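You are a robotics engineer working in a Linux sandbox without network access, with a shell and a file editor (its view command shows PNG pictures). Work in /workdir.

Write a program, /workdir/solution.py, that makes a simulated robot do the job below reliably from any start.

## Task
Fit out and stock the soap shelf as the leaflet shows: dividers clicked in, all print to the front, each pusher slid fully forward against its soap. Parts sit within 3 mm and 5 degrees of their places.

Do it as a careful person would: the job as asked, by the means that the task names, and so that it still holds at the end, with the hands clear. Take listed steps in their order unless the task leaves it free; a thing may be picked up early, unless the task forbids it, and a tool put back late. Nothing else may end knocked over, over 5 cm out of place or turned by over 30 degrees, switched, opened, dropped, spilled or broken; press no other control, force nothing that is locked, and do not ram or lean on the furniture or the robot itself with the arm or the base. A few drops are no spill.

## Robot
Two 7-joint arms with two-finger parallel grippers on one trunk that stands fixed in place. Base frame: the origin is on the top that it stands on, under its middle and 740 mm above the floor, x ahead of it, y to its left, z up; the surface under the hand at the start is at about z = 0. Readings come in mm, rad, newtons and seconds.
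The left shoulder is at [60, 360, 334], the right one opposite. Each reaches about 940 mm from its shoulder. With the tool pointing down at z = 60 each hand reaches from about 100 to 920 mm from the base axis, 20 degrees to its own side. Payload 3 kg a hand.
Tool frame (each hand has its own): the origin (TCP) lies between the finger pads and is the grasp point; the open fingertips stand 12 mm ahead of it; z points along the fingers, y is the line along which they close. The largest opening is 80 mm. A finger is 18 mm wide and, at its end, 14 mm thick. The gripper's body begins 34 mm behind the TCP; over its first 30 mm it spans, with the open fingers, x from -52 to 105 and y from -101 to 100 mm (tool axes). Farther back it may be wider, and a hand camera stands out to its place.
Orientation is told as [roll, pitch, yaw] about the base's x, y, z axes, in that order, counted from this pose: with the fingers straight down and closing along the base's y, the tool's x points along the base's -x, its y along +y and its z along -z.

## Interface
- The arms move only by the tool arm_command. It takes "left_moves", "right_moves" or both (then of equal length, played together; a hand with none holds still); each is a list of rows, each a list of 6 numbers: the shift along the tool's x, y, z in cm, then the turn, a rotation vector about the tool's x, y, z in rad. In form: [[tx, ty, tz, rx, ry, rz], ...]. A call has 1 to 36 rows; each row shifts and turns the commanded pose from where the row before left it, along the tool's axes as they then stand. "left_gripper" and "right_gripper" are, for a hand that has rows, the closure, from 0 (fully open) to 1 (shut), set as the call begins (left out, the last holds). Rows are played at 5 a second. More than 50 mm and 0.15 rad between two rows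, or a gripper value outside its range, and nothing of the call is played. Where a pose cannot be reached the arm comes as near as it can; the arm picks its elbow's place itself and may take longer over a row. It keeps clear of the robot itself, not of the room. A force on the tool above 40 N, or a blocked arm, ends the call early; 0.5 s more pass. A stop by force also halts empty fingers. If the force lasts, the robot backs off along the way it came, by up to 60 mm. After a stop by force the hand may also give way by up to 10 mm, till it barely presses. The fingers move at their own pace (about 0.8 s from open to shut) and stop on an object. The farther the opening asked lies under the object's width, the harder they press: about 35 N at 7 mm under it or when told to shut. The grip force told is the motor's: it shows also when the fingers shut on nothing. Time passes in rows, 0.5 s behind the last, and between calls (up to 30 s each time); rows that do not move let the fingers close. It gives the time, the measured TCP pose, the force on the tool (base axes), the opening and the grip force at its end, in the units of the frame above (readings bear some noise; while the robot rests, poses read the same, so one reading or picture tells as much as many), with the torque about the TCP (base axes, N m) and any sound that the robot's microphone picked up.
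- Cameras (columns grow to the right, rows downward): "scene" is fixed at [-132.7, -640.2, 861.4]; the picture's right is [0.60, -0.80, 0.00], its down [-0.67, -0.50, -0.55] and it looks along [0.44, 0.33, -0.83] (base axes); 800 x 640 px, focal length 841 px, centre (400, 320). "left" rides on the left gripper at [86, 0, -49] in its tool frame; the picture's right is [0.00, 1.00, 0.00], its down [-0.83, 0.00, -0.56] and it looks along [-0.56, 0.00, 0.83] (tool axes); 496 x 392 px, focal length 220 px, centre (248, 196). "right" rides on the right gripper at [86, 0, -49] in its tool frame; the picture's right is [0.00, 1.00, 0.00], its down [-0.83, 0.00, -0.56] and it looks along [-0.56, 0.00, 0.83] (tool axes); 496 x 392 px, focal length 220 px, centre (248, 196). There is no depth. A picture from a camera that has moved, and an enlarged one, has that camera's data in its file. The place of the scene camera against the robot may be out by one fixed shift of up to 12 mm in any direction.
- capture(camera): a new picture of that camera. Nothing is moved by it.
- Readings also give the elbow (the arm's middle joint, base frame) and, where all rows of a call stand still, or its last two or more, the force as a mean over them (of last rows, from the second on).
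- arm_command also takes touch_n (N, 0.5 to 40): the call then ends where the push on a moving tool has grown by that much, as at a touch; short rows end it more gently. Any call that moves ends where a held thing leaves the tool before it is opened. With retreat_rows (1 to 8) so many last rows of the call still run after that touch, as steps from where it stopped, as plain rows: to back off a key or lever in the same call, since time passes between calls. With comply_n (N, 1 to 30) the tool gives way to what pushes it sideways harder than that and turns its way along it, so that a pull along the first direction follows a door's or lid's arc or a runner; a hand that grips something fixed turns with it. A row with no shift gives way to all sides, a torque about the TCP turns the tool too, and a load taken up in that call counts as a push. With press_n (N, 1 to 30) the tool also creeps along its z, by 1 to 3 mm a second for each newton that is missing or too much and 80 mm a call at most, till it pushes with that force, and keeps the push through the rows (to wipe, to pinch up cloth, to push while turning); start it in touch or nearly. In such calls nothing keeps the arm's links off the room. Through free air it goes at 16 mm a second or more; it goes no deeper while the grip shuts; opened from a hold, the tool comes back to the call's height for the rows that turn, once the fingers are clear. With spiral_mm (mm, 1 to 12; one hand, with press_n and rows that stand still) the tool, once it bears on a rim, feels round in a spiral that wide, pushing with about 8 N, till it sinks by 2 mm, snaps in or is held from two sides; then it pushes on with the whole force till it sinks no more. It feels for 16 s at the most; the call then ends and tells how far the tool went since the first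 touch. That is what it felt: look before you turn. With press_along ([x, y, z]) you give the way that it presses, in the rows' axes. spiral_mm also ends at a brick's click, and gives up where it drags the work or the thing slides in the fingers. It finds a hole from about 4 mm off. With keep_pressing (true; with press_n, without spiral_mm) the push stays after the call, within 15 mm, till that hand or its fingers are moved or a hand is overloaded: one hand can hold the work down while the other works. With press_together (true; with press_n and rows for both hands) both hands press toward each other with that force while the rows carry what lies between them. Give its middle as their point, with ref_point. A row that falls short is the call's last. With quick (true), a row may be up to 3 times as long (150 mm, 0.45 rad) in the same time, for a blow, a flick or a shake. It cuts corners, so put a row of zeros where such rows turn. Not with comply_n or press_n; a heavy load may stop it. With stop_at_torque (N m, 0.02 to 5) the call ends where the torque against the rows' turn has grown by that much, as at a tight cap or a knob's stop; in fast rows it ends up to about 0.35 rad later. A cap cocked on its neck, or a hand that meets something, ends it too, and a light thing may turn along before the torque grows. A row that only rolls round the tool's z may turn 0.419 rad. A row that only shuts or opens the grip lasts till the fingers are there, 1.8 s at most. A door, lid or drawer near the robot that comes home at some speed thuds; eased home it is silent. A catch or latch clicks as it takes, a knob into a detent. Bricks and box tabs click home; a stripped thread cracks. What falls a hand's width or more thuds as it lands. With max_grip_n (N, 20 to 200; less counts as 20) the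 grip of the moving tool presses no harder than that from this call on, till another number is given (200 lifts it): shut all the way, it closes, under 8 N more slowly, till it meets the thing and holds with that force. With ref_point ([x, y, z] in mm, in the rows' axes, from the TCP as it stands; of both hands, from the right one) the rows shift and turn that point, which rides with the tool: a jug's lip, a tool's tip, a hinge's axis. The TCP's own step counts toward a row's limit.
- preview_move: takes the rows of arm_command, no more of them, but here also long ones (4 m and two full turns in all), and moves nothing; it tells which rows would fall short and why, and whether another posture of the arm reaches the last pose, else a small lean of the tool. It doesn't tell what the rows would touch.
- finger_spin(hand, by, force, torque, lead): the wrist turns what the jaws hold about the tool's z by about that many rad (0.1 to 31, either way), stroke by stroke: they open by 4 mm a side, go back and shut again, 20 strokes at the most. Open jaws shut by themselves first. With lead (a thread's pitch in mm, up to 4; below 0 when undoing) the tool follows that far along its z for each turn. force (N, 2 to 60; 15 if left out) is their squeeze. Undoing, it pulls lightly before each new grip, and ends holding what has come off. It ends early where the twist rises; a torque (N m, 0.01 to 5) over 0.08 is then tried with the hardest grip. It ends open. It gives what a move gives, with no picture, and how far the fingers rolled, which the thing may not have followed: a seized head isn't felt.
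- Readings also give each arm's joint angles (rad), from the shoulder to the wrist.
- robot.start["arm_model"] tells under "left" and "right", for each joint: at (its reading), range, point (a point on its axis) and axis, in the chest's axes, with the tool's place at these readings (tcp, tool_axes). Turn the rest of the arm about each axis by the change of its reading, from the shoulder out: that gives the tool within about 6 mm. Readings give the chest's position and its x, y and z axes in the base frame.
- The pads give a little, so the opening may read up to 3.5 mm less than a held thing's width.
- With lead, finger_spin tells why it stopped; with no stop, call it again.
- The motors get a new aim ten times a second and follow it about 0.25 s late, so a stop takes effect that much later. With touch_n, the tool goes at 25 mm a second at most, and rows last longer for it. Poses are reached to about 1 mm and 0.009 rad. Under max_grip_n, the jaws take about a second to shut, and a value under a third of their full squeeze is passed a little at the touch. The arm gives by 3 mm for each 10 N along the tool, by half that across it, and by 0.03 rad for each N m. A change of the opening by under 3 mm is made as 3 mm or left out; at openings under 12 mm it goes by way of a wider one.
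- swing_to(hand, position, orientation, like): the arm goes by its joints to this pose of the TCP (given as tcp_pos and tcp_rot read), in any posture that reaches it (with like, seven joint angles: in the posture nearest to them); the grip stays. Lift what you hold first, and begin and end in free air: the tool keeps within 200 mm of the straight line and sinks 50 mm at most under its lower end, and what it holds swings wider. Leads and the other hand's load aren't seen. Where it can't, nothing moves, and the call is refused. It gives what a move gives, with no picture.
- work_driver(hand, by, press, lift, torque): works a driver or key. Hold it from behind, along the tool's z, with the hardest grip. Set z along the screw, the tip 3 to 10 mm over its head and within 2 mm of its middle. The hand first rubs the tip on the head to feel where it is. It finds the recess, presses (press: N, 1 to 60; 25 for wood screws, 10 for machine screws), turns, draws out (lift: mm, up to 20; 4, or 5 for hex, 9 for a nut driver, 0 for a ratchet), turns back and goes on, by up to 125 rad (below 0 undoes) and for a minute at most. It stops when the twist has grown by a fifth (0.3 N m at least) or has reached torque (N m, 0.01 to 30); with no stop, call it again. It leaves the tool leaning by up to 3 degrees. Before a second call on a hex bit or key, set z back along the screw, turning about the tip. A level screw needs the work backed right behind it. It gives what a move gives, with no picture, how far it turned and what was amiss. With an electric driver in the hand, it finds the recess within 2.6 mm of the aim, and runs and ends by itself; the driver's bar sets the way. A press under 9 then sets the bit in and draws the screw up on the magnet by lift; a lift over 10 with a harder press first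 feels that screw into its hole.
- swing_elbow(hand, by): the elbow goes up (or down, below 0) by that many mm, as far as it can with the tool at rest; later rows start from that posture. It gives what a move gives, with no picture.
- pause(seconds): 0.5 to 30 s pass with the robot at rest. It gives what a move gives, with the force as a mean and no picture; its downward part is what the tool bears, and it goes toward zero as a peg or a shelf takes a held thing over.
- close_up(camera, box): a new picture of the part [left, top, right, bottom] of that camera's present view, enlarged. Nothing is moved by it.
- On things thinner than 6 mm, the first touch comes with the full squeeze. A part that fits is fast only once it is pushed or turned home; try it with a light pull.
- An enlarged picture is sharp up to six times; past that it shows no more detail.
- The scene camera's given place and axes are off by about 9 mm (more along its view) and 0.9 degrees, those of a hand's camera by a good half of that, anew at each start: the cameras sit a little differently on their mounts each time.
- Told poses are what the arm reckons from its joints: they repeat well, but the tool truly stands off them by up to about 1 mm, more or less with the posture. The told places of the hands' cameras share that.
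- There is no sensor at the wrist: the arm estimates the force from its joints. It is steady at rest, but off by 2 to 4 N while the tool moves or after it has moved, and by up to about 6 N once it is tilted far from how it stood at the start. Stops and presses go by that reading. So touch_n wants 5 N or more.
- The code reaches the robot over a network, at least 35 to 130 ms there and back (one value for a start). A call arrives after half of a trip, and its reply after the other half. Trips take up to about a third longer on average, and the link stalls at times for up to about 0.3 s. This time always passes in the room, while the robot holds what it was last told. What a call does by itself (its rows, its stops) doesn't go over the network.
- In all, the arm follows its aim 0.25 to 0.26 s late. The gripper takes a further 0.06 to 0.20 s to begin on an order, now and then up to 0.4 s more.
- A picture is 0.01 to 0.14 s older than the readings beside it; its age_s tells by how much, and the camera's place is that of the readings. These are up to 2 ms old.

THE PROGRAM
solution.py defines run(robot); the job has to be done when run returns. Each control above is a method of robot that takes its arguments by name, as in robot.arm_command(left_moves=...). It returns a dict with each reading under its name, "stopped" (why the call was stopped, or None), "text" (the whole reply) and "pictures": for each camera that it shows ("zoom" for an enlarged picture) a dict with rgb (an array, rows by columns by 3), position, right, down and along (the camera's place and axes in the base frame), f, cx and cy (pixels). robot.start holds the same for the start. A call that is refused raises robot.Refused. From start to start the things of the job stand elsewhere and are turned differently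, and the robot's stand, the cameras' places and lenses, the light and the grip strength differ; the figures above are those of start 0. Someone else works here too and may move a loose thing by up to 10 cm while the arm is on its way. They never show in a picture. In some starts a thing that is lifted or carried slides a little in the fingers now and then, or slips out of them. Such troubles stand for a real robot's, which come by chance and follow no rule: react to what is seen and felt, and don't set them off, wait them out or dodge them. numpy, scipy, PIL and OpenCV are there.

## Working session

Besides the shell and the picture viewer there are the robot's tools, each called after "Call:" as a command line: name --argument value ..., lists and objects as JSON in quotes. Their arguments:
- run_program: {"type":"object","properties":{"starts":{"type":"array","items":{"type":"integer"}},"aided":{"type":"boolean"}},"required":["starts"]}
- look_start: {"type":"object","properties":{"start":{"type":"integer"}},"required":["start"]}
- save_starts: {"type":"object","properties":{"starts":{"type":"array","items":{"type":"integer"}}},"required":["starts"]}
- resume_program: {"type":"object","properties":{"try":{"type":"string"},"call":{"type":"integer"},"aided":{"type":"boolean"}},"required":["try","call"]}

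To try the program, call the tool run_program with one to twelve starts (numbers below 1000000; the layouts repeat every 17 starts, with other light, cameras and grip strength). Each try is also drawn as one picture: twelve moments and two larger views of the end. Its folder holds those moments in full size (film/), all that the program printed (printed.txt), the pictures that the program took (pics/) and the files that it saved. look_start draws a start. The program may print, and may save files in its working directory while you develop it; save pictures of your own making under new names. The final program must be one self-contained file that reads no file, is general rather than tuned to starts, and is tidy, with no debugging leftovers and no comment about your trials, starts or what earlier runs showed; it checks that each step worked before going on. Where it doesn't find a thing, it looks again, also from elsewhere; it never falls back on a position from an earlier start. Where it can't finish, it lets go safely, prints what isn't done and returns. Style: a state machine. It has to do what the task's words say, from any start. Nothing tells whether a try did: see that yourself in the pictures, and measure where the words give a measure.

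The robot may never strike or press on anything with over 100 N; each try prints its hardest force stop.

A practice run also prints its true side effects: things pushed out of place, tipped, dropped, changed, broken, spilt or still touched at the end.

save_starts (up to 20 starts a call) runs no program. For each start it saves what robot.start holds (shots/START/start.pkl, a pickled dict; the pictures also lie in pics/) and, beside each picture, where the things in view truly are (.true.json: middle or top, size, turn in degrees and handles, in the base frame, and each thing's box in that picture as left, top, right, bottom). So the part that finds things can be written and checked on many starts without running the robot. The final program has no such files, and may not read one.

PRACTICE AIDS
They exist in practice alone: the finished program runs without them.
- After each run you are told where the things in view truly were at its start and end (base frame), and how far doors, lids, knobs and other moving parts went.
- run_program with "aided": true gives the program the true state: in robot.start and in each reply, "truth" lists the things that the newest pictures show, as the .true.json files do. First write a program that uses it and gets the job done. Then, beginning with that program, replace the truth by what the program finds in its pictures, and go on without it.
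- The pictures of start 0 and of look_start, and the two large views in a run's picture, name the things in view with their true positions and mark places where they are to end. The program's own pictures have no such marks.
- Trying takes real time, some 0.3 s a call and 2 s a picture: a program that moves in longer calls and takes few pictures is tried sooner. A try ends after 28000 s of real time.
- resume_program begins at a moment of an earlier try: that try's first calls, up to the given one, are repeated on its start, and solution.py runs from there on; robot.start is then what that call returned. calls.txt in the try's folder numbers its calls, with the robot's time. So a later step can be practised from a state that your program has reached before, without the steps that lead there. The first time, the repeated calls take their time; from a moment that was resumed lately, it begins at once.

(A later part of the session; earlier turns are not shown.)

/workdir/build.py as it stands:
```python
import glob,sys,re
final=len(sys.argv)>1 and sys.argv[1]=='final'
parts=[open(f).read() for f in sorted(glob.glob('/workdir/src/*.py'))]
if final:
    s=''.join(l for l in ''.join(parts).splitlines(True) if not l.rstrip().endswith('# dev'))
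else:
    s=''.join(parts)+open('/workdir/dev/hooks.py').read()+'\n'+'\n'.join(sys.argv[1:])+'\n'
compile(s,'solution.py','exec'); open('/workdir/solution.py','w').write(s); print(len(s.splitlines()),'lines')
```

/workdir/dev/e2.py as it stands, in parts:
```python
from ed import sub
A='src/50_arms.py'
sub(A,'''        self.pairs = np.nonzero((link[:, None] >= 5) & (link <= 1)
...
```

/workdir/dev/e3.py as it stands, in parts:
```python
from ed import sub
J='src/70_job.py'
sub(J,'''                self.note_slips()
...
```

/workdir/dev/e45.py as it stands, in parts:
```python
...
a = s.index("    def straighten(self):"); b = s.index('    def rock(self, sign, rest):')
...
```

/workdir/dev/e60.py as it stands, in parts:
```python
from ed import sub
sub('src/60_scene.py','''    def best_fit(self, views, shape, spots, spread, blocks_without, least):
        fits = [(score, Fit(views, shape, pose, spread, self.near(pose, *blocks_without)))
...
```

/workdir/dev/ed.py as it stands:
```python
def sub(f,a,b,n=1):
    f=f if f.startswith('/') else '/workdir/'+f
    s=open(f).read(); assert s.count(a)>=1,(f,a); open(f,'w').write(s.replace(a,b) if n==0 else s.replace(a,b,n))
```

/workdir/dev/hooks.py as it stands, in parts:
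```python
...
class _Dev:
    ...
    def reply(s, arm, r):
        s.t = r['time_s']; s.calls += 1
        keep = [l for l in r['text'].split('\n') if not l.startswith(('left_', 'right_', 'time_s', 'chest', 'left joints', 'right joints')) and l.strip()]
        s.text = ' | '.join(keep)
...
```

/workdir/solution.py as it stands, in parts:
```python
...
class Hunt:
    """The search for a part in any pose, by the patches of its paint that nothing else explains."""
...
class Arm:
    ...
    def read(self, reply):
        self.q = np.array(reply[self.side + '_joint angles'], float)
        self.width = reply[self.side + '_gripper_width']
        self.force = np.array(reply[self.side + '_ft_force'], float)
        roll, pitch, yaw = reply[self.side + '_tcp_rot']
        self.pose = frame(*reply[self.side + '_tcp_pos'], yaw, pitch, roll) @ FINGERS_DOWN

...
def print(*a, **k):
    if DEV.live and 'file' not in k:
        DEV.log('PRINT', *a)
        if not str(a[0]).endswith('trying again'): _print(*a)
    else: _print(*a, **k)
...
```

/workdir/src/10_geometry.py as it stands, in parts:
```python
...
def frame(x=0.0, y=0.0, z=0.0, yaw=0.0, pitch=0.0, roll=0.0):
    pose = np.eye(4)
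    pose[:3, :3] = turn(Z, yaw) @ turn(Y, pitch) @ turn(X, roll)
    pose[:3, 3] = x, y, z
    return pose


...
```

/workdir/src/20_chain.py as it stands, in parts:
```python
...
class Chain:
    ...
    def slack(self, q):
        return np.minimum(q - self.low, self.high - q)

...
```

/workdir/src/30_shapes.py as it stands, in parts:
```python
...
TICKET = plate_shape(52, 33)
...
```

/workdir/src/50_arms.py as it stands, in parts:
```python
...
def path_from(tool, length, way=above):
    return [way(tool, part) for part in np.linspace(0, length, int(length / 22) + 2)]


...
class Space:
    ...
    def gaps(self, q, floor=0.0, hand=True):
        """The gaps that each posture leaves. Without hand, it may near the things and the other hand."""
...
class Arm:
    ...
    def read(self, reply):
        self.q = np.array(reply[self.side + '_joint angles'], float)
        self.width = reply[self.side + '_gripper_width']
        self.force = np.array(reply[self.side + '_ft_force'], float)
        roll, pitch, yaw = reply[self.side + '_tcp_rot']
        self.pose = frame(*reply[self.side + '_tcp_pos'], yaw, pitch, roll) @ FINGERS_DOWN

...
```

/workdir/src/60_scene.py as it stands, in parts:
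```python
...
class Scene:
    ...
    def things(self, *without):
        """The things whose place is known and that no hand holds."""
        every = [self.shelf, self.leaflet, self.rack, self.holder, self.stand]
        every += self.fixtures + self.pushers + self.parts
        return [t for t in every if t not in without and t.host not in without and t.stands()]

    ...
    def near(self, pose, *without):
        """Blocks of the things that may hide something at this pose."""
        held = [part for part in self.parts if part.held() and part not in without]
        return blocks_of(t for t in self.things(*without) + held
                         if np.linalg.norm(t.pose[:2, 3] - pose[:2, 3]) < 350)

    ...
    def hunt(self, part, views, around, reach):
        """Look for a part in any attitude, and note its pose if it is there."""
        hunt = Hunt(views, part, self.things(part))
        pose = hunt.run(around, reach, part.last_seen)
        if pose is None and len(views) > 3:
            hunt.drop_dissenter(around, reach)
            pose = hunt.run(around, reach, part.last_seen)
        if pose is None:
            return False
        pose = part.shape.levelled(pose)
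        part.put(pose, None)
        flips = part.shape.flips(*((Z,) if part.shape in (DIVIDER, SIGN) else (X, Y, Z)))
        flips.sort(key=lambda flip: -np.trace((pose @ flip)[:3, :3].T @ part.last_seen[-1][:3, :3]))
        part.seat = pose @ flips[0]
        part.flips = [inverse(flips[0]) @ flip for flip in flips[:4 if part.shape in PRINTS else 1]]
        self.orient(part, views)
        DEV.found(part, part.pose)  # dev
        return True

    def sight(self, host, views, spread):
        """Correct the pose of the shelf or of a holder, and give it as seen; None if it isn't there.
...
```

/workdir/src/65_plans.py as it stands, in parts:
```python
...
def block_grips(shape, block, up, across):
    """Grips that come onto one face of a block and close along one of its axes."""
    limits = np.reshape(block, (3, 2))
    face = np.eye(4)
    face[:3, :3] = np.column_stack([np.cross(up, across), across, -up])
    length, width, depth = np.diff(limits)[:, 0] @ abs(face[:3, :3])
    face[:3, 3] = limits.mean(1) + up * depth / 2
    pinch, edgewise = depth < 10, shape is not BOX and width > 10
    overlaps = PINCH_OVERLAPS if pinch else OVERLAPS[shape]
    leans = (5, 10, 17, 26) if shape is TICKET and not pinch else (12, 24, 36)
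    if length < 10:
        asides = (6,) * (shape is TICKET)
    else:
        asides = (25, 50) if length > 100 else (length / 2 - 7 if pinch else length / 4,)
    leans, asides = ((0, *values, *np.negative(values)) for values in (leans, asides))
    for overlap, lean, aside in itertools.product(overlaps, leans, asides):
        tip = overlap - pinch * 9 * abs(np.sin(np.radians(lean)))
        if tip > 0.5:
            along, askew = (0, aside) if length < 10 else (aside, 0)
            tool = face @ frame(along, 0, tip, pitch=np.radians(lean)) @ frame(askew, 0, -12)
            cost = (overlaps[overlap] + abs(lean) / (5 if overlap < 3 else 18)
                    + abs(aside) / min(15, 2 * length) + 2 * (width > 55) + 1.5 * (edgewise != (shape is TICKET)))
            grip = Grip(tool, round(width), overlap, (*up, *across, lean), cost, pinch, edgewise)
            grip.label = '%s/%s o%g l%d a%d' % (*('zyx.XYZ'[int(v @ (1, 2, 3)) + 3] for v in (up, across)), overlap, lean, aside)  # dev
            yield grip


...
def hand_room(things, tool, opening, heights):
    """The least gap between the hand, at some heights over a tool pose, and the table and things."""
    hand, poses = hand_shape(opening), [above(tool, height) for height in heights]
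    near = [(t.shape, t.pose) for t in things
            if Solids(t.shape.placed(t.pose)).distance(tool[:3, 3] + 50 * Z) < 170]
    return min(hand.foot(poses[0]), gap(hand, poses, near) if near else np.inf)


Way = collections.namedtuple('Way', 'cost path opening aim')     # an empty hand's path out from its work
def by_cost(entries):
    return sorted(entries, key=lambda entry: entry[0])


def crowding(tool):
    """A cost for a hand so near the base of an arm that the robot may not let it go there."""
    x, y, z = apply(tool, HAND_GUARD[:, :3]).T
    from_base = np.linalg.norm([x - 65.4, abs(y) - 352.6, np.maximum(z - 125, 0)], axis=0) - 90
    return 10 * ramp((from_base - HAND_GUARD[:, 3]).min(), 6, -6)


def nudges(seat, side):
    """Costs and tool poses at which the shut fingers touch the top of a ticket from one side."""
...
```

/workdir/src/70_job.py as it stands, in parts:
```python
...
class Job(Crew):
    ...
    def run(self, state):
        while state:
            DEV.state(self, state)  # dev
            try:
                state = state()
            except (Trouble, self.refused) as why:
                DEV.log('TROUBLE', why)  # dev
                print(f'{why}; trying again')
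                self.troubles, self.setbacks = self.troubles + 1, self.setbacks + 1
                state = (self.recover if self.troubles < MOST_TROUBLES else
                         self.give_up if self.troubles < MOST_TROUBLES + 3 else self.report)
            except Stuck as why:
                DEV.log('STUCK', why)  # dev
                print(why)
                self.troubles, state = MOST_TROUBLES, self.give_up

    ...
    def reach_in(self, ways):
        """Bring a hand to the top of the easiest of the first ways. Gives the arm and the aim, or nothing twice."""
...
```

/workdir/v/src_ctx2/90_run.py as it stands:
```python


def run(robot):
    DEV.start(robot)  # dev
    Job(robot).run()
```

```bash
cd /workdir; python3 build.py final; grep -n "DEV\|# dev\|truth\|open(\|pickle\|label" solution.py; python3 - <<'E'
import ast,re,collections
s=open('/workdir/solution.py').read(); t=ast.parse(s)
words=collections.Counter(re.findall(r'[A-Za-z_]\w*', re.sub(r'""".*?"""|#[^\n]*','',s,flags=re.S)))
defs=[n.name for n in ast.walk(t) if isinstance(n,(ast.FunctionDef,ast.ClassDef))]
print('unused defs',[d for d in defs if words[d]<2 and not d.startswith('__')])
top=[x.id for n in t.body if isinstance(n,ast.Assign) for tg in n.targets for x in ast.walk(tg) if isinstance(x,ast.Name)]
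print('unused consts',[d for d in top if words[d]<2])
imps=[(a.asname or a.name) for n in t.body if isinstance(n,(ast.Import,ast.ImportFrom)) for a in n.names]
print('unused imports',[d for d in imps if words[d]<2])
stores={n.attr for n in ast.walk(t) if isinstance(n,ast.Attribute) and isinstance(n.ctx,ast.Store)}
loads={n.attr for n in ast.walk(t) if isinstance(n,ast.Attribute) and isinstance(n.ctx,ast.Load)}
print('attrs never read',stores-loads)
for f in ast.walk(t):
    if isinstance(f,ast.FunctionDef):
        st={n.id for n in ast.walk(f) if isinstance(n,ast.Name) and isinstance(n.ctx,ast.Store)}|{a.arg for a in f.args.args}
        ld={n.id for n in ast.walk(f) if isinstance(n,ast.Name) and isinstance(n.ctx,ast.Load)}
        u=st-ld-{'_','self'}
        if u: print('unused locals',f.name,u)
L=s.split('\n'); print(len(L), 'lines; >110:',sum(len(l)>110 for l in L),'>115:',sum(len(l)>115 for l in L),'max',max(map(len,L)))
E
cat src/00_head.py src/90_run.py; cat src/10_geometry.py
```

```text
2732 lines
629:        return ndimage.label(slope < max(2.5, 7 * np.median(slope)))[0]
908:    A box is known by the name on its top, a ticket by its white label, the sign by its letters.
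unused defs []
unused consts []
unused imports []
attrs never read {'force'}
2733 lines; >110: 13 >115: 3 max 118
"""Fit out and stock the soap shelf as its leaflet shows.

Lengths are in mm, poses are 4 x 4 matrices in the base frame. Every thing has its origin in the
middle of its foot, z up, and its print (if any) on the side that faces its own -x.
"""
import bisect
import collections
import copy
import functools
import itertools

import cv2
import numpy as np
from scipy import ndimage
from scipy.sparse.csgraph import dijkstra
from scipy.spatial.distance import cdist
from scipy.spatial.transform import Rotation



def run(robot):
    job = Job(robot)
    job.run(job.survey)

# ---------------------------------------------------------------------------------- geometry

X, Y, Z = np.eye(3)
FINGERS_DOWN = np.diag([-1.0, 1.0, -1.0, 1.0])


def unit(v):
    return v / np.linalg.norm(v, axis=-1, keepdims=True)


def turn(axis, angle):
    """Rotation matrices about a unit axis, for one angle or an array of them."""
    k = np.cross(np.eye(3), axis)
    a = np.asarray(angle, float)[..., None, None]
    return np.eye(3) + np.sin(a) * k + (1 - np.cos(a)) * (k @ k)


def times(matrices, vectors):
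    return (matrices @ vectors[..., None])[..., 0]


def frame(x=0.0, y=0.0, z=0.0, yaw=0.0, pitch=0.0, roll=0.0):
    pose = np.eye(4)
    pose[:3, :3] = turn(Z, yaw) @ turn(Y, pitch) @ turn(X, roll)
    pose[:3, 3] = x, y, z
    return pose


def nudge(step):
    """The pose of a shift and a rotation vector."""
    pose = np.eye(4)
    pose[:3, :3] = cv2.Rodrigues(np.asarray(step[3:6], float))[0]
    pose[:3, 3] = step[:3]
    return pose


def step_of(pose):
    return np.r_[pose[:3, 3], Rotation.from_matrix(pose[:3, :3]).as_rotvec()]


def inverse(pose):
    out = np.eye(4)
    out[:3, :3] = pose[:3, :3].T
    out[:3, 3] = -pose[:3, :3].T @ pose[:3, 3]
    return out


def apply(pose, points):
    return np.asarray(points, float) @ pose[:3, :3].T + pose[:3, 3]


def between(a, b, share):
    pose = a @ nudge(np.r_[0, 0, 0, step_of(inverse(a) @ b)[3:] * share])
    pose[:3, 3] += (b[:3, 3] - a[:3, 3]) * share
    return pose


def raised(pose, dz):
    return frame(z=dz) @ pose


def yaw_of(pose):
    return np.arctan2(pose[1, 0], pose[0, 0])


def angles_of(pose):
    """Roll, pitch and yaw."""
    yaw = yaw_of(pose)
    rest = turn(Z, -yaw) @ pose[:3, :3]
    return [np.arctan2(-rest[1, 2], rest[1, 1]), np.arctan2(-rest[2, 0], rest[0, 0]), yaw]


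def on_table(pose):
    return frame(*pose[:2, 3], 0, yaw_of(pose))


def apart(a, b):
    """Distance and angle between two poses."""
    step = step_of(inverse(a) @ b)
    return np.linalg.norm(step[:3]), np.linalg.norm(step[3:])


def orthonormal(matrix):
    u, _, vt = np.linalg.svd(matrix)
    return u @ vt


def ramp(value, nothing, full):
    return np.clip((value - nothing) / (full - nothing), 0, 1)


class Solids:
    """Blocks (x0, x1, y0, y1, z0, z1), each given with the pose of its frame."""

    def __init__(self, posed_blocks):
        poses = np.array([inverse(pose) for pose, _ in posed_blocks], np.float32)
        blocks = np.array([block for _, block in posed_blocks], np.float32)
        self.rot = poses[:, :3, :3].reshape(-1, 3).T
        self.shift = (poses[:, :3, 3] - (blocks[:, 0::2] + blocks[:, 1::2]) / 2)
        self.half = (blocks[:, 1::2] - blocks[:, 0::2]) / 2

    def local(self, points):
        flat = np.asarray(points, np.float32) @ self.rot
        return flat.reshape(*flat.shape[:-1], len(self.half), 3) + self.shift

    def gaps(self, points):
        """Signed distance of each point from each block."""
        x, y, z = np.moveaxis(abs(self.local(points)) - self.half, -1, 0)
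        outside = np.maximum(x, 0) ** 2 + np.maximum(y, 0) ** 2 + np.maximum(z, 0) ** 2
        return np.sqrt(outside) + np.minimum(np.maximum(np.maximum(x, y), z), 0)

    def distance(self, points):
        points = np.asarray(points)
        if points.size * len(self.half) > 1e6 and len(points) > 1:
            return np.concatenate([self.distance(half) for half in np.array_split(points, 2)])
        return self.gaps(points).min(-1)

    def hide(self, points, eye):
        """Which of the points cannot be seen from the eye."""
        start = self.local(points)
        ray = self.local(eye) - start
        ray[abs(ray) < 1e-6] = 1e-6
        a, b = (0.3 - self.half - start) / ray, (self.half - 0.3 - start) / ray
        enter, leave = np.minimum(a, b).max(-1), np.maximum(a, b).min(-1)
        return ((leave > np.maximum(enter, 0)) & (enter < 1)).any(-1)
```

```bash
cd /workdir; grep -v "# dev$" src/30_shapes.py | sed -n 1,160p; grep -v "# dev$" src/30_shapes.py | sed -n 196,245p
```

```text
# ------------------------------------------------------------------------ the things of the job

FLAVOURS = ('rose', 'lemon', 'ocean')
LANE_Y = {'rose': 66.0, 'lemon': 0.0, 'ocean': -66.0}
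DIVIDER_Y = (99.0, 33.0, -33.0, -99.0)
STOP_X, TICKET_X, SIGN_X = -77.3, -116.1, 83.0
LANE_FRONT = -72.0                 # where the first box of a lane stands against the rail
PUSHER_HOME = 50.3                 # the face of a pusher that is drawn back
STORED_Z, SEAT_Z = 4.0, 12.0       # the foot of a part in its holder, and in the shelf
RUNNER_Z, STRIP_Z, RAIL_Z = 16.0, 23.0, 27.0
WALL_X = 740.0


def outline(x0, x1, y0, y1, z):
    corners = [(x0, y0, z), (x1, y0, z), (x1, y1, z), (x0, y1, z)]
    return list(zip(corners, corners[1:] + corners[:1]))


def opening(x, y, length, width, z):
    return outline(x - length / 2, x + length / 2, y - width / 2, y + width / 2, z)


def block_edges(x0, x1, y0, y1, z0, z1):
    posts = [((x, y, z0), (x, y, z1)) for x in (x0, x1) for y in (y0, y1)]
    return outline(x0, x1, y0, y1, z0) + outline(x0, x1, y0, y1, z1) + posts


def along_edges(edges, spacing):
    points, ways = [], []
    for a, b in np.array(edges, float):
        count = max(2, int(np.linalg.norm(b - a) / spacing))
        points.append(a + (b - a) * np.linspace(0, 1, count + 2)[1:-1, None])
        ways.append(np.tile(unit(b - a), (count, 1)))
    return np.concatenate(points), np.concatenate(ways)


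class Shape:
    """Blocks that fill a thing, and points along the edges by which it is recognised."""

    def __init__(self, blocks, edges=None, spacing=2.0):
        self.blocks = blocks
        self.low = np.min(blocks, 0)[0::2].astype(float)
        self.high = np.max(blocks, 0)[1::2].astype(float)
        self.bounds = np.column_stack([self.low, self.high]).ravel()
        self.height, self.middle = self.high[2], (self.low + self.high) / 2
        self.corners = np.array(list(itertools.product(*self.bounds.reshape(3, 2))))
        every_edge = sum((block_edges(*block) for block in blocks), [])
        self.hull = along_edges(every_edge, 6.0)[0]
        self.points, self.ways = along_edges(edges or every_edge, spacing)

    def placed(self, pose):
        return [(pose, block) for block in self.blocks]

    def skin(self):
        """Points spread over the faces, and the outward normals scaled by the area of each."""
        pitch, points, normals = np.sqrt(np.sort(self.high - self.low)[1:].prod()) / 8, [], []
        for block, axis, side in itertools.product(self.blocks, range(3), (0, 1)):
            limits = np.reshape(block, (3, 2))
            counts = np.ceil(np.diff(limits)[:, 0] / pitch).astype(int)
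            counts[axis] = 1
            axes = [np.linspace(*limits[k], 2 * counts[k] + 1)[1::2] for k in range(3)]
            axes[axis] = [limits[axis, side]]
            area = np.delete(np.diff(limits)[:, 0] / counts, axis).prod()
            points += itertools.product(*axes)
            normals += [np.eye(3)[axis] * area * (2 * side - 1)] * counts.prod()
        return np.float32(points), np.float32(normals)

    def foot(self, pose):
        """The height of the lowest point."""
        return apply(pose, self.hull)[:, 2].min()

    def levelled(self, pose):
        """The pose with a nearly level face made level, and on the table if it is nearly there."""
        up = max((*pose[:3, :3].T, *-pose[:3, :3].T), key=lambda axis: axis[2])
        if up[2] > 0.998:
            middle = apply(pose, self.middle)
            pose = frame(*middle) @ nudge(np.r_[0, 0, 0, np.cross(up, Z)]) @ frame(*-middle) @ pose
        foot = self.foot(pose)
        return raised(pose, -foot) if foot < 2 else pose

    def flips(self, *axes):
        """The half turns about these axes through the middle, after no turn at all."""
        return [np.eye(4)] + [frame(*self.middle) @ nudge(np.r_[0, 0, 0, np.pi * axis])
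                              @ frame(*-self.middle) for axis in axes]

    def balls(self):
        """Small balls (x, y, z, radius) that stand in for the thing while it is carried."""
        axes = [np.linspace(lo + 3, hi - 3, int((hi - lo) / 45) + 2) if hi - lo > 14 else [0.0]
                for lo, hi in zip(self.low, self.high)]
        grid = np.array(list(itertools.product(*axes)))
        grid = grid[Solids(self.placed(np.eye(4))).distance(grid) < 1]
        return np.c_[grid, np.full(len(grid), 4.0)]


class Group:
    """Things that sit in the same holder, to be recognised like one shape."""

    def __init__(self, things):
        self.members = [(thing.shape, thing.seat) for thing in things]
        self.points = np.concatenate([apply(seat, s.points) for s, seat in self.members])
        self.ways = np.concatenate([s.ways @ seat[:3, :3].T for s, seat in self.members])

    def placed(self, pose):
        return sum((shape.placed(pose @ seat) for shape, seat in self.members), [])


def shelf_shape():
    blocks = [(-94, -72, -112, 112, 0, RAIL_Z), (72, 94, -112, 112, 0, RAIL_Z),
              (-125, -108, -112, 112, 0, STRIP_Z), (-125, 94, -114, 114, 0, SEAT_Z)]
    blocks += [(-72, 72, y + side - 3, y + side + 3, 0, RUNNER_Z)
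               for y in LANE_Y.values() for side in (-20, 20)]
    edges = sum((outline(*b[:4], b[5]) for b in blocks[:3]), [])
    edges += opening(SIGN_X, 0, 4.45, 45.2, RAIL_Z)
    for x, y in itertools.product((-83, 83), DIVIDER_Y):
        edges += opening(x, y, 14.8, 12.7, RAIL_Z)
    for y in LANE_Y.values():
        edges += opening(STOP_X, y, 4.3, 45.1, RAIL_Z) + opening(TICKET_X, y, 4.0, 53.5, STRIP_Z)
    return Shape(blocks, edges, 2.5)


def divider_shape():
    pegs = [(x - 7, x + 7, -6, 6, 0, 19) for x in (-83, 83)]
    edges = outline(-82, 82, -1.5, 1.5, 52)[0::2] + sum((block_edges(*p) for p in pegs), [])
    edges += [((x, y, 19), (x, y, 44)) for x in (-90, 90) for y in (-1.5, 1.5)]
    return Shape([(-90, 90, -1.5, 1.5, 15, 52), (-72, 72, -1.5, 1.5, 2, 16)] + pegs, edges, 1.5)


def plate_shape(width, height):
    """A plate with softened edges. Seen edge-on, only its corners tell where it is: they count most."""
    side, ends = width / 2 - 0.3, (0.3, height - 0.3)
    rims = [edge for edge in block_edges(-1.5, 1.5, -side, side, *ends) if edge[0][0] == edge[1][0]]
    corners = [((-0.8, y, z), (0.8, y, z)) for y in (-side, side) for z in ends]
    return Shape([(-1.5, 1.5, -width / 2, width / 2, 0, height)], rims + 5 * corners, 1.0)


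def sign_shape():
    stem, bar = (-1.5, 1.5, -22, 22, 0, 103), (-1.5, 1.5, -100, 100, 103, 155)
    return Shape([stem, bar])


SHELF = shelf_shape()
DIVIDER = divider_shape()
SIGN = sign_shape()
STOP = plate_shape(44, 46)
TICKET = plate_shape(52, 33)
BOX = Shape([(-16, 16, -29, 29, 0, 88)], block_edges(-15.75, 15.75, -28.75, 28.75, 0.25, 87.75))
PUSHER = Shape([(0, 3.7, -19.8, 19.8, 0, 69.5), (3.7, 19, -5.8, 5.8, 0, 61.5)])
HOLDER = Shape([(-115, 115, -36, 36, 0, 16)])
RACK = Shape([(-95, -72, -70, 70, 0, 12), (72, 95, -70, 70, 0, 12), (-72, 72, -70, 70, 0, STORED_Z)])
STAND = Shape([(-30, 30, -50, 50, 0, 30)])
LEAFLET = Shape([(0, 4, -210, 210, 0, 297)], spacing=6.0)
LEAFLET_SEAT = frame(z=8, pitch=np.radians(30))
POST = Shape([(-46, 46, -46, 46, 0, 85), (-120, 78, -29, 29, 85, 105)])
BOOM = Shape([(-20, 20, -20, 20, 0, 1100)], spacing=500)
ARM_BASE = Shape([(-154, 66, -88, 88, 0, 70), (-100, 58, -58, 58, 70, 140),
                  (-56, 56, -56, 56, 140, 240)])
HAND_GUARD = np.array([(0, 78, -57, 34), (0, -78, -57, 34), (92, 0, -69, 26),     # the balls that the robot
                       (2, 0, -62, 64), (0, 58, -114, 46), (0, -58, -114, 46)])   # keeps off its own body

    def held(self):
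        return self.host is not None and not isinstance(self.host, Thing)

    def stands(self):
        """Whether its place is known and it is not in a hand."""
        return self.seat is not None and not self.held() and (self.host is None or self.host.stands())

    def put(self, pose, host):
        self.seat, self.host = pose if host is None else inverse(host.pose) @ pose, host

    def middle(self):
        return apply(self.pose, self.shape.middle)

    def corners(self, margin):
        """The corners of a box that is so much larger than the thing."""
        corners = self.shape.corners
        return apply(self.pose, corners + margin * np.sign(corners - self.shape.middle))


def unseen(x0, x1, y0, y1, height):
    """A part of the table that the arms keep out of, up to some height."""
    return Thing('unseen', Shape([(x0, x1, y0, y1, 0, height)], spacing=500), frame())


def blocks_of(things):
    return sum((thing.shape.placed(thing.pose) for thing in things), [])


def table_under(things, inset=0):
    """The table as a block, less a margin. The shelf stands halfway along it."""
    middle = next(thing.pose[1, 3] for thing in things if thing.shape is SHELF)
    return frame(y=middle), (inset - 60, WALL_X - inset, inset - 640, 640 - inset, -50, 0)


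def gap(shape, poses, posed_shapes):
    """The least gap between a shape, at any of these poses, and other shapes."""
    solids = Solids(sum((other.placed(pose) for other, pose in posed_shapes), []))
    edges = np.concatenate([apply(pose, other.hull) for other, pose in posed_shapes])
    own, least = Solids(shape.placed(np.eye(4))), np.inf
    for pose in poses:
        local = apply(inverse(pose), edges)
        local = local[((local > shape.low - 15) & (local < shape.high + 15)).all(1)]
        least = min(least, solids.distance(apply(pose, shape.hull)).min(),
                    own.distance(local).min(initial=np.inf))
    return least
```

```bash
cd /workdir; grep -n '#\|"""' solution.py | sed -n 1,400p | awk -F: '$1>470 && $1<1100' | cut -c1-150; awk 'length>112 {print FILENAME": "FNR": "$0}' solution.py | cut -c1-170; grep -n "  *$" solution.py | head -3
```

```text
474:        """The corners of a box that is so much larger than the thing."""
480:    """A part of the table that the arms keep out of, up to some height."""
489:    """The table as a block, less a margin. The shelf stands halfway along it."""
495:    """The least gap between a shape, at any of these poses, and other shapes."""
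506:# ------------------------------------------------------------------------------------ vision
510:PAINTS = {   # from log(red / green), log(blue / green) and log brightness against the table
532:    """Values of an image at an array of pixel positions."""
541:    """What is learnt about one hand camera: its seat on the hand and how it renders the table."""
550:        """The smallest part of the present view, in its own proportions, that holds the points."""
560:    """One picture of a hand camera, with the pose of the hand and what stood in its way."""
576:        """Pixels of points, and whether they lie within the picture."""
593:        """For each bearing, a picture of the edges across it, from 0 to 255."""
605:        """Which pixels the robot's own hands leave clear."""
613:        """A picture of how much each pixel looks like a paint, or like a whole face or ridge of it."""
627:        """The numbers of the patches of even colour; 0 at their borders."""
632:        """For each pixel the depth of the nearest of the blocks, and its number (-1 for none)."""
654:        """The pictures of the edges, widened by so many pixels."""
660:        """Take the table's colour from a wide view of it."""
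667:    """A grid over a part of the table, in which upright things are looked for."""
674:        """How well each cell could carry a column of that look, judged by all the views."""
687:        """Weights that reward a footprint and punish the rim around it."""
699:        """The places, as (score, pose), where footprints (column, rectangles) fit best."""
727:    """The edge points of a shape that one view can see, and the picture's edges across them."""
745:        """How much edge the chosen points meet after each of many changes of the pose."""
758:        """Offset in pixels of the likeliest edge from each point, and whether there is one."""
773:    """Weights of the edge points by which the short edges count about as much as the long ones."""
780:    """The change that explains the errors best while the whole change stays within the spread."""
792:    """The pose near a guess at which a shape's edges lie on those of the pictures.
796:    """
819:        """Try many poses within the spread, keeping the best while the tolerance narrows."""
860:    """A fit that takes a thing to have stayed where it was, unless it fits clearly better elsewhere."""
870:    """Settle the camera's seat and the shelf's pose on edge marks from several hand poses."""
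890:PRINTS = {   # the middle of the telling part of the print, facing along z, and its half sizes
906:    """How well the pictures show a part's print as it would be at this pose; NaN if out of sight.
909:    """
928:AGAINST = -1.2                     # the vote of a pixel that does not look like the part
932:    """The paints that a thing shows, its own first."""
940:    """A picture of how much each pixel looks like a part's paint, or like the pale print on it."""
948:    """The search for a part in any pose, by the patches of its paint that nothing else explains."""
956:        """Pictures of the known things' depth, and of what speaks for (+1) or against the part."""
974:        if part.shape is DIVIDER:      # its sides take on the table's tone when it stands
982:        """The votes at points in a camera's frame, and whether the points are in sight."""
990:        """The pictures of the votes, smoothed over so many mm at that point."""
996:        """A grid of points over the table, and for each view its votes on them and which it sees."""
1005:        """Leave out the view that alone speaks against the likeliest point, as glare may make it do."""
1011:        """The points in space that most of the views speak for."""
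1021:        """How much the votes speak for each pose, less for hiding, sinking in or floating."""
1038:        """Poses that start in all attitudes at a seed and improve by ever smaller random steps."""
1061:        """The likeliest pose near a point or at one of the guesses, or None if none is likely."""
1081:# -------------------------------------------------------------------------------------- arms
1083:SAFE_Z = 125.0                     # hands and loads travel with their lowest point above this
1084:SHOULDER_MARGIN = 20.0             # the robot keeps this much more distance from the other shoulder
1086:RESTS = np.array([[-1.40, -0.60, 0.45, 2.46, 0.30, 1.25, -0.3],     # hand out to the side, with
1087:                  [-0.87, -0.65, 0.00, 2.47, 0.00, 1.30, 0.0],      # the shoulder turned in
1088:                  [-0.30, -0.65, -0.52, 2.47, -0.32, 1.28, 0.3],    # different ways
1095:    """The pose so far over a tool pose, setting out square to the line along which it closes."""
solution.py: 1209:                 q = near[(self.gaps(near, floor).min(1) - 999 * (self.chain.slack(near).min(1) < 0.08)).argmax()]
solution.py: 1571:             return None if self.sight(self.stand, views, (shift, shift, 1, 0, 0, turn_by)) is None else part.pose
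solution.py: 1782:                     + abs(aside) / min(15, 2 * length) + 2 * (width > 55) + 1.5 * (edgewise != (shape is TICKET)))
solution.py: 1836:             (0.1, 0.2, 0.3, 0.4), (0, 0.25, -0.25, 0.45, -0.45), (0, 0.3, -0.3, 0.6, -0.6), (0, 14, -14), (0, np.pi)):
solution.py: 1882:                 if (crowding(path[0]) <= crowding(start) and hand_room(things, path[0], opening, (0, 30, 70)) > 2
solution.py: 2558:         """Bring a hand to the top of the easiest of the first ways. Gives the arm and the aim, or nothing twice."""
solution.py: 2680:         ways = by_cost(Way(cost + crowding(shelf @ end), [shelf @ end, *path_from(shelf @ aside @ end, 75)], 0, end)
solution.py: 2682:         ways = (way for way in ways if min(hand_room(things, pose, 0, (0, 20, 45)) for pose in way.path[:2]) > 2)
```

```bash
cd /workdir/dev && python3 - <<'E'
from ed import sub
sub('src/50_arms.py', "        self.force = np.array(reply[self.side + '_ft_force'], float)\n", "        self.force = np.array(reply[self.side + '_ft_force'], float)  # dev\n")
sub('src/50_arms.py', "                q = near[(self.gaps(near, floor).min(1) - 999 * (self.chain.slack(near).min(1) < 0.08)).argmax()]\n",
"""                at_limit = self.chain.slack(near).min(1) < 0.08
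                q = near[(self.gaps(near, floor).min(1) - 999 * at_limit).argmax()]
""")
sub('src/60_scene.py', "            return None if self.sight(self.stand, views, (shift, shift, 1, 0, 0, turn_by)) is None else part.pose\n",
"""            seen = self.sight(self.stand, views, (shift, shift, 1, 0, 0, turn_by))
            return None if seen is None else part.pose
""")
sub('src/65_plans.py', """            cost = (overlaps[overlap] + abs(lean) / (5 if overlap < 3 else 18)
                    + abs(aside) / min(15, 2 * length) + 2 * (width > 55) + 1.5 * (edgewise != (shape is TICKET)))
""", """            cost = (overlaps[overlap] + abs(lean) / (5 if overlap < 3 else 18)
                    + abs(aside) / min(15, 2 * length) + 2 * (width > 55)
                    + 1.5 * (edgewise != (shape is TICKET)))
""")
sub('src/65_plans.py', """            (0.1, 0.2, 0.3, 0.4), (0, 0.25, -0.25, 0.45, -0.45), (0, 0.3, -0.3, 0.6, -0.6), (0, 14, -14), (0, np.pi)):
""", """            (0.1, 0.2, 0.3, 0.4), (0, 0.25, -0.25, 0.45, -0.45), (0, 0.3, -0.3, 0.6, -0.6),
            (0, 14, -14), (0, np.pi)):
""")
sub('src/65_plans.py', """                if (crowding(path[0]) <= crowding(start) and hand_room(things, path[0], opening, (0, 30, 70)) > 2
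                        and all(hand_room(things, pose, opening, (0,)) > 2 for pose in path)):
                    yield Way(cost + 2 * more, path + path_from(start, 80)[1:], opening, (start, frame(*shift)))
""", """                if (crowding(path[0]) <= crowding(start)
                        and hand_room(things, path[0], opening, (0, 30, 70)) > 2
                        and all(hand_room(things, pose, opening, (0,)) > 2 for pose in path)):
                    path += path_from(start, 80)[1:]
                    yield Way(cost + 2 * more, path, opening, (start, frame(*shift)))
""")
sub('src/70_job.py', '''        """Bring a hand to the top of the easiest of the first ways. Gives the arm and the aim, or nothing twice."""
''', '''        """Bring a hand to the top of the easiest of the first ways, and give the arm and the aim."""
''')
sub('src/70_job.py', '''        ways = by_cost(Way(cost + crowding(shelf @ end), [shelf @ end, *path_from(shelf @ aside @ end, 75)], 0, end)
                       for cost, end in nudges(ticket.seat @ frame(rest), side))
        ways = (way for way in ways if min(hand_room(things, pose, 0, (0, 20, 45)) for pose in way.path[:2]) > 2)
        arm, end = self.reach_in(ways)
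''', '''        ways = [Way(cost + crowding(shelf @ end), [shelf @ end, *path_from(shelf @ aside @ end, 75)], 0, end)
                for cost, end in nudges(ticket.seat @ frame(rest), side)]
        arm, end = self.reach_in(way for way in by_cost(ways)
                                 if all(hand_room(things, pose, 0, (0, 20, 45)) > 2 for pose in way.path[:2]))
''')
E
cd /workdir; grep -v "# dev$" src/40_vision.py | sed -n '/^class Fit/,/^def calibrate/p'; grep -v "# dev$" src/45_fallen.py | sed -n '/^class Hunt/,$p'
```

```text
class Fit:
    """The pose near a guess at which a shape's edges lie on those of the pictures.

    The spread tells how far off the guess may be: three shifts and three turns in the shape's
    axes, about the pivot. Support is the share of visible edge points that found their edge.
    """

    def __init__(self, views, shape, guess, spread, blocks=(), pivot=(0, 0, 0)):
        self.views, self.shape, self.guess = views, shape, guess
        self.blocks, self.pivot = list(blocks), np.array(pivot, float)
        self.spread = np.maximum(np.array(spread, float), 1e-5)
        self.change, self.support, self.marks = np.zeros(6), 0.0, []
        self.visible = sum(len(trace.points) for trace in self.traces())
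        if self.visible:
            self.search()
            for reach in (3, 2, 2):
                self.refine(reach)

    @property
    def pose(self):
        return self.guess @ frame(*self.pivot) @ nudge(self.change) @ frame(*-self.pivot)

    def traces(self):
        traces = [Trace(v, self.shape, self.pose, self.blocks, self.pivot) for v in self.views]
        traces = [t for t in traces if len(t.points)]
        return traces if sum(len(t.points) for t in traces) > 12 else []

    def search(self):
        """Try many poses within the spread, keeping the best while the tolerance narrows."""
        random, traces = np.random.default_rng(0), self.traces()
        swings = [np.percentile(np.linalg.norm(t.jacobian * self.spread, axis=1), 80) for t in traces]
        weights = fair_weights(traces)
        drawn = np.bincount(random.choice(len(weights), 400, p=weights), minlength=len(weights))
        drawn = np.split(drawn, np.cumsum([len(t.points) for t in traces]))
        tries = random.uniform(-1, 1, (1500, 6)) * self.spread
        tries[0] = 0
        scan = np.linspace(-1, 1, 81)[:, None] * self.spread
        for share in (1 / 8, 1 / 16, 1 / 32, 1 / 64, 1 / 128):
            score = -0.5 * ((tries / self.spread) ** 2).sum(1)
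            for trace, swing, count in zip(traces, swings, drawn):
                if count.any():
                    edges = trace.view.edges_near(min(swing * share + 0.5, 20))
                    score += trace.worth(count > 0, tries, edges) @ count[count > 0]
            best = tries[np.argsort(-score)[:20]]
            if max(swings) * share < 0.5:
                break
            near = best.repeat(40, 0) + random.normal(0, share, (800, 6)) * self.spread
            lines = [np.where(np.arange(6) == axis, scan, best[0]) for axis in range(6)]
            tries = np.clip(np.concatenate([best, near, *lines]), -self.spread, self.spread)
        self.change = best[0]

    def refine(self, reach):
        traces = self.traces()
        found = [t.nearest(reach) for t in traces]
        if sum(good.sum() for _, good in found) < 8:
            self.support = 0.0
            return
        self.marks = [(t.view, t.points[good], t.across[good],
                       t.pixels[good] + offset[good, None] * t.across[good])
                      for t, (offset, good) in zip(traces, found)]
        jacobian = np.concatenate([t.jacobian for t in traces])
        offset, good = (np.concatenate(part) for part in zip(*found))
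        step = robust_step(jacobian[good], offset[good], self.spread / 2, self.change)
        self.change += step
        tolerance = np.maximum(1.3, 0.3 * np.linalg.norm(jacobian[:, :3], axis=1))
        self.support = fair_weights(traces) @ (good & (abs(offset - jacobian @ step) < tolerance))


def steady_fit(views, shape, guess, spread, blocks):
    """A fit that takes a thing to have stayed where it was, unless it fits clearly better elsewhere."""
    fit = Fit(views, shape, guess, np.minimum(spread, 2), blocks)
    if fit.support > 0.88 or max(spread) <= 2:
        return fit
    moved = Fit(views, shape, guess, spread, blocks)
    margin = 0.05 + 40 / max(fit.visible, 1) if fit.support > 0.6 else 0
    return moved if moved.support > fit.support + margin else fit


def calibrate(camera, shelf, marks):
class Hunt:
    """The search for a part in any pose, by the patches of its paint that nothing else explains."""

    def __init__(self, views, part, things):
        self.views, self.shape = list(views), part.shape
        self.blocks, self.table = blocks_of(things), table_under(things)
        self.maps = [self.votes(view, part, things) for view in views]

    def votes(self, view, part, things):
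        """Pictures of the known things' depth, and of what speaks for (+1) or against the part."""
        paint, owners = paints_of(part)[0], [t for t in things for _ in t.shape.blocks]
        depth, number = view.render(self.blocks + view.hands)
        hands = len(view.hands)
        alike = [paint in paints_of(t) for t in owners] + [True] * hands + [False]
        printed = [(t.shape in (LEAFLET, ARM_BASE) and part.shape is not SIGN)
                   or (t.shape, t.flavour) == (BOX, paint) for t in owners]
        printed = np.array(printed + [False] * (hands + 1))
        surface = np.array([k + 1 if t.shape is SHELF else 0 for k, t in enumerate(owners)]
                           + [0] * (hands + 1))
        patches = view.patches()
        counts = np.zeros((patches.max() + 1, len(surface)))
        np.add.at(counts, (patches, surface[number]), np.array(alike)[number])
        explained = counts.max(1) > 0.75 * np.bincount(patches.ravel())
        nearest = ndimage.distance_transform_edt(patches == 0, return_indices=True)[1]
        news = np.float32(~explained[patches[tuple(nearest)]] & ~printed[number]
                          & (view.render([self.table])[1] == 0))
        own = view.cue(paint)
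        if part.shape is DIVIDER:      # its sides take on the table's tone when it stands
            own = ramp(own, 0.05, 0.45)
        elif part.shape is not STOP:
            print_on_it = cv2.dilate(own * news, np.ones((15, 15), np.uint8)) * view.cue('white')
            own = np.maximum(view.cue('whole ' + paint), print_on_it)
        return cv2.erode(depth, np.ones((3, 3), np.uint8)), own * (1 - AGAINST * news) + AGAINST

    def lookup(self, k, local, votes):
        """The votes at points in a camera's frame, and whether the points are in sight."""
        view, z = self.views[k], np.maximum(local[..., 2], 1)
        u, v = ((local[..., j] * np.float32(view.f) / z + np.float32(view.centre[j] + 0.5)) for j in (0, 1))
        inside = (u > 0) & (u < view.size[0]) & (v > 0) & (v < view.size[1])
        pixel = np.int32(v * inside) * view.size[0] + np.int32(u * inside)
        return votes.ravel()[pixel], inside & (z < self.maps[k][0].ravel()[pixel] + 3)

    def blurred(self, width, around):
        """The pictures of the votes, smoothed over so many mm at that point."""
        return [cv2.GaussianBlur(votes, (0, 0), np.clip(
                    width * view.f / np.linalg.norm(around - view.pose[:3, 3]), 0.5, 12))
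                for view, (_, votes) in zip(self.views, self.maps)]

    def poll(self, around, reach):
        """A grid of points over the table, and for each view its votes on them and which it sees."""
        grid = np.mgrid[-reach:reach:7, -reach:reach:7, 2:120:9].reshape(3, -1).T + around * (1, 1, 0)
        grid = grid[Solids([self.table]).distance(grid * (1, 1, 0)) < 10]
        votes, sights = np.zeros((2, len(self.views), len(grid)), np.float32)
        for k, picture in enumerate(self.blurred(5, around)):
            votes[k], sights[k] = self.lookup(k, np.float32(apply(inverse(self.views[k].pose), grid)), picture)
        return grid, votes * sights, sights

    def drop_dissenter(self, around, reach):
        """Leave out the view that alone speaks against the likeliest point, as glare may make it do."""
        _, votes, sights = self.poll(around, reach)
        worth = ((votes.sum(0) - votes + AGAINST) / (sights.sum(0) - sights + 1)).max(1)
        del self.views[worth.argmax()], self.maps[worth.argmax()]

    def seeds(self, around, reach, count):
        """The points in space that most of the views speak for."""
        grid, votes, sights = self.poll(around, reach)
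        worth, found = (votes.sum(0) + AGAINST) / (sights.sum(0) + 1), []
        for _ in range(count):
            best = grid[worth.argmax()]
            found.append(best)
            worth[np.linalg.norm(grid - best, axis=1) < 28] = -9
        return np.array(found)

    def worth(self, rots, middles, blurred, solids):
        """How much the votes speak for each pose, less for hiding, sinking in or floating."""
        points, normals = self.shape.skin
        points, total, shown = points - np.float32(self.shape.middle), 0, 0
        normals = normals / (len(blurred) * abs(normals).sum(0).max() / 2)
        for k, votes in enumerate(blurred):
            seat = np.float32(inverse(self.views[k].pose))
            turned, shifts = (seat[:3, :3] @ rots).swapaxes(1, 2), np.float32(apply(seat, middles))
            area = np.maximum(-times(turned, unit(shifts)) @ normals.T, 0)
            vote, sight = self.lookup(k, points @ turned + shifts[:, None], votes)
            total, shown = total + (area * vote * sight).sum(1), shown + (area * sight).sum(1)
        outer = np.r_[points[::6], np.float32(self.shape.corners - self.shape.middle) * 0.9]
        outer = outer @ rots.swapaxes(1, 2) + middles[:, None]
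        gap = np.minimum(solids.distance(outer), outer[..., 2])
        return (total - 0.3 * ramp(shown, 0.1, 0)
                - 0.03 * np.clip(-gap, 0, 3).mean(1) - 0.01 * np.maximum(gap.min(1) - 5, 0))

    def roam(self, seed, solids):
        """Poses that start in all attitudes at a seed and improve by ever smaller random steps."""
        random, size = np.random.default_rng(0), np.linalg.norm(self.shape.high - self.shape.low)
        square = Rotation.create_group('O').as_matrix()[random.integers(24, size=1600)]
        rots = np.float32(np.r_[turn(Z, random.uniform(0, 7, 1600)) @ square,
                                Rotation.from_quat(random.normal(size=(800, 4))).as_matrix()])
        middles = np.float32(seed + random.normal(0, size / 8, (2400, 3)) * (1, 1, 0.3))
        for scale in (1, 0.8, 0.6, 0.45, 0.3, 0.2, 0.15, 0.1, 0.05, 0.03):
            keep, brood = int(3 + 40 * scale), int(min(30 / scale, 100))
            blurred = self.blurred(4 * scale, seed)
            best = np.argsort(-self.worth(rots, middles, blurred, solids))[:keep]
            noise = random.normal(0, scale, (keep * brood, 6)) * (random.random((keep * brood, 6)) < 0.5)
            noise[::brood] = 0
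            turns = np.float32(Rotation.from_rotvec(noise[:, 3:] * 0.35).as_matrix())
            rots = turns @ rots[best].repeat(brood, 0)
            middles = middles[best].repeat(brood, 0) + np.float32(noise[:, :3] * size / 7)
            worth = self.worth(rots, middles, blurred, solids).reshape(keep, brood)
            best = worth.argmax(1) + brood * np.arange(keep)
            rots, middles = rots[best], middles[best]
        poses = np.tile(np.eye(4), (len(rots), 1, 1))
        poses[:, :3, :3], poses[:, :3, 3] = orthonormal(np.float64(rots)), middles
        return list(poses @ frame(*-self.shape.middle))

    def run(self, around, reach, guesses):
        """The likeliest pose near a point or at one of the guesses, or None if none is likely."""
        shape, seeds = self.shape, self.seeds(around, reach, 4)
        spots = np.array([*seeds, *(pose[:3, 3] for pose in guesses)])
        near = Solids(self.blocks).gaps(spots).min(0) < np.linalg.norm(shape.high - shape.low)
        solids = Solids([self.table] + list(itertools.compress(self.blocks, near)))
        poses = [pose for seed in seeds for pose in self.roam(seed, solids)[:2]]
        if shape is STOP:
            poses += [pose @ frame(y=23, z=23, roll=np.pi / 2) for pose in poses[::2]]
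        fits = [Fit(self.views, shape, pose, (5, 5, 5, 0.12, 0.12, 0.12), self.blocks, shape.middle)
                for pose in poses + guesses]
        poses = np.float32([fit.pose @ frame(*shape.middle) for fit in fits])
        worth = self.worth(poses[:, :3, :3], poses[:, :3, 3], self.blurred(0.3, seeds[0]), solids)
        support = np.array([fit.support for fit in fits])
        guessed = np.arange(len(fits)) >= len(fits) - len(guesses)
        worth[guessed & (worth > -0.2) & (worth < 0.1)] = 0.1
        likely = (worth > 0.02) & (support > np.interp(worth, (0, 0.15, 0.3, 1), (0.82, 0.76, 0.59, 0.45)))
        best = (worth + support + likely).argmax()
        return fits[best].pose if likely[best] else None
```

```bash
cd /workdir/dev && python3 - <<'E'
from ed import sub
sub('src/60_scene.py', '''        hunt = Hunt(views, part, self.things(part))
        pose = hunt.run(around, reach, part.last_seen)
''', '''        hunt = Hunt(views, part, self.things(part))
        pose = hunt.run(around, reach, part.last_seen) if views else None
''')
sub('src/70_job.py', "            except (Trouble, self.refused) as why:\n", "            except (Trouble, self.refused, ValueError) as why:     # the last: too little seen to reckon with\n")
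E
cd /workdir; python3 build.py final; python3 -c "
import ast;ast.parse(open('/workdir/solution.py').read())"; cp solution.py v/final_a.py; grep -c DEV solution.py
```

```text
2737 lines
0
```

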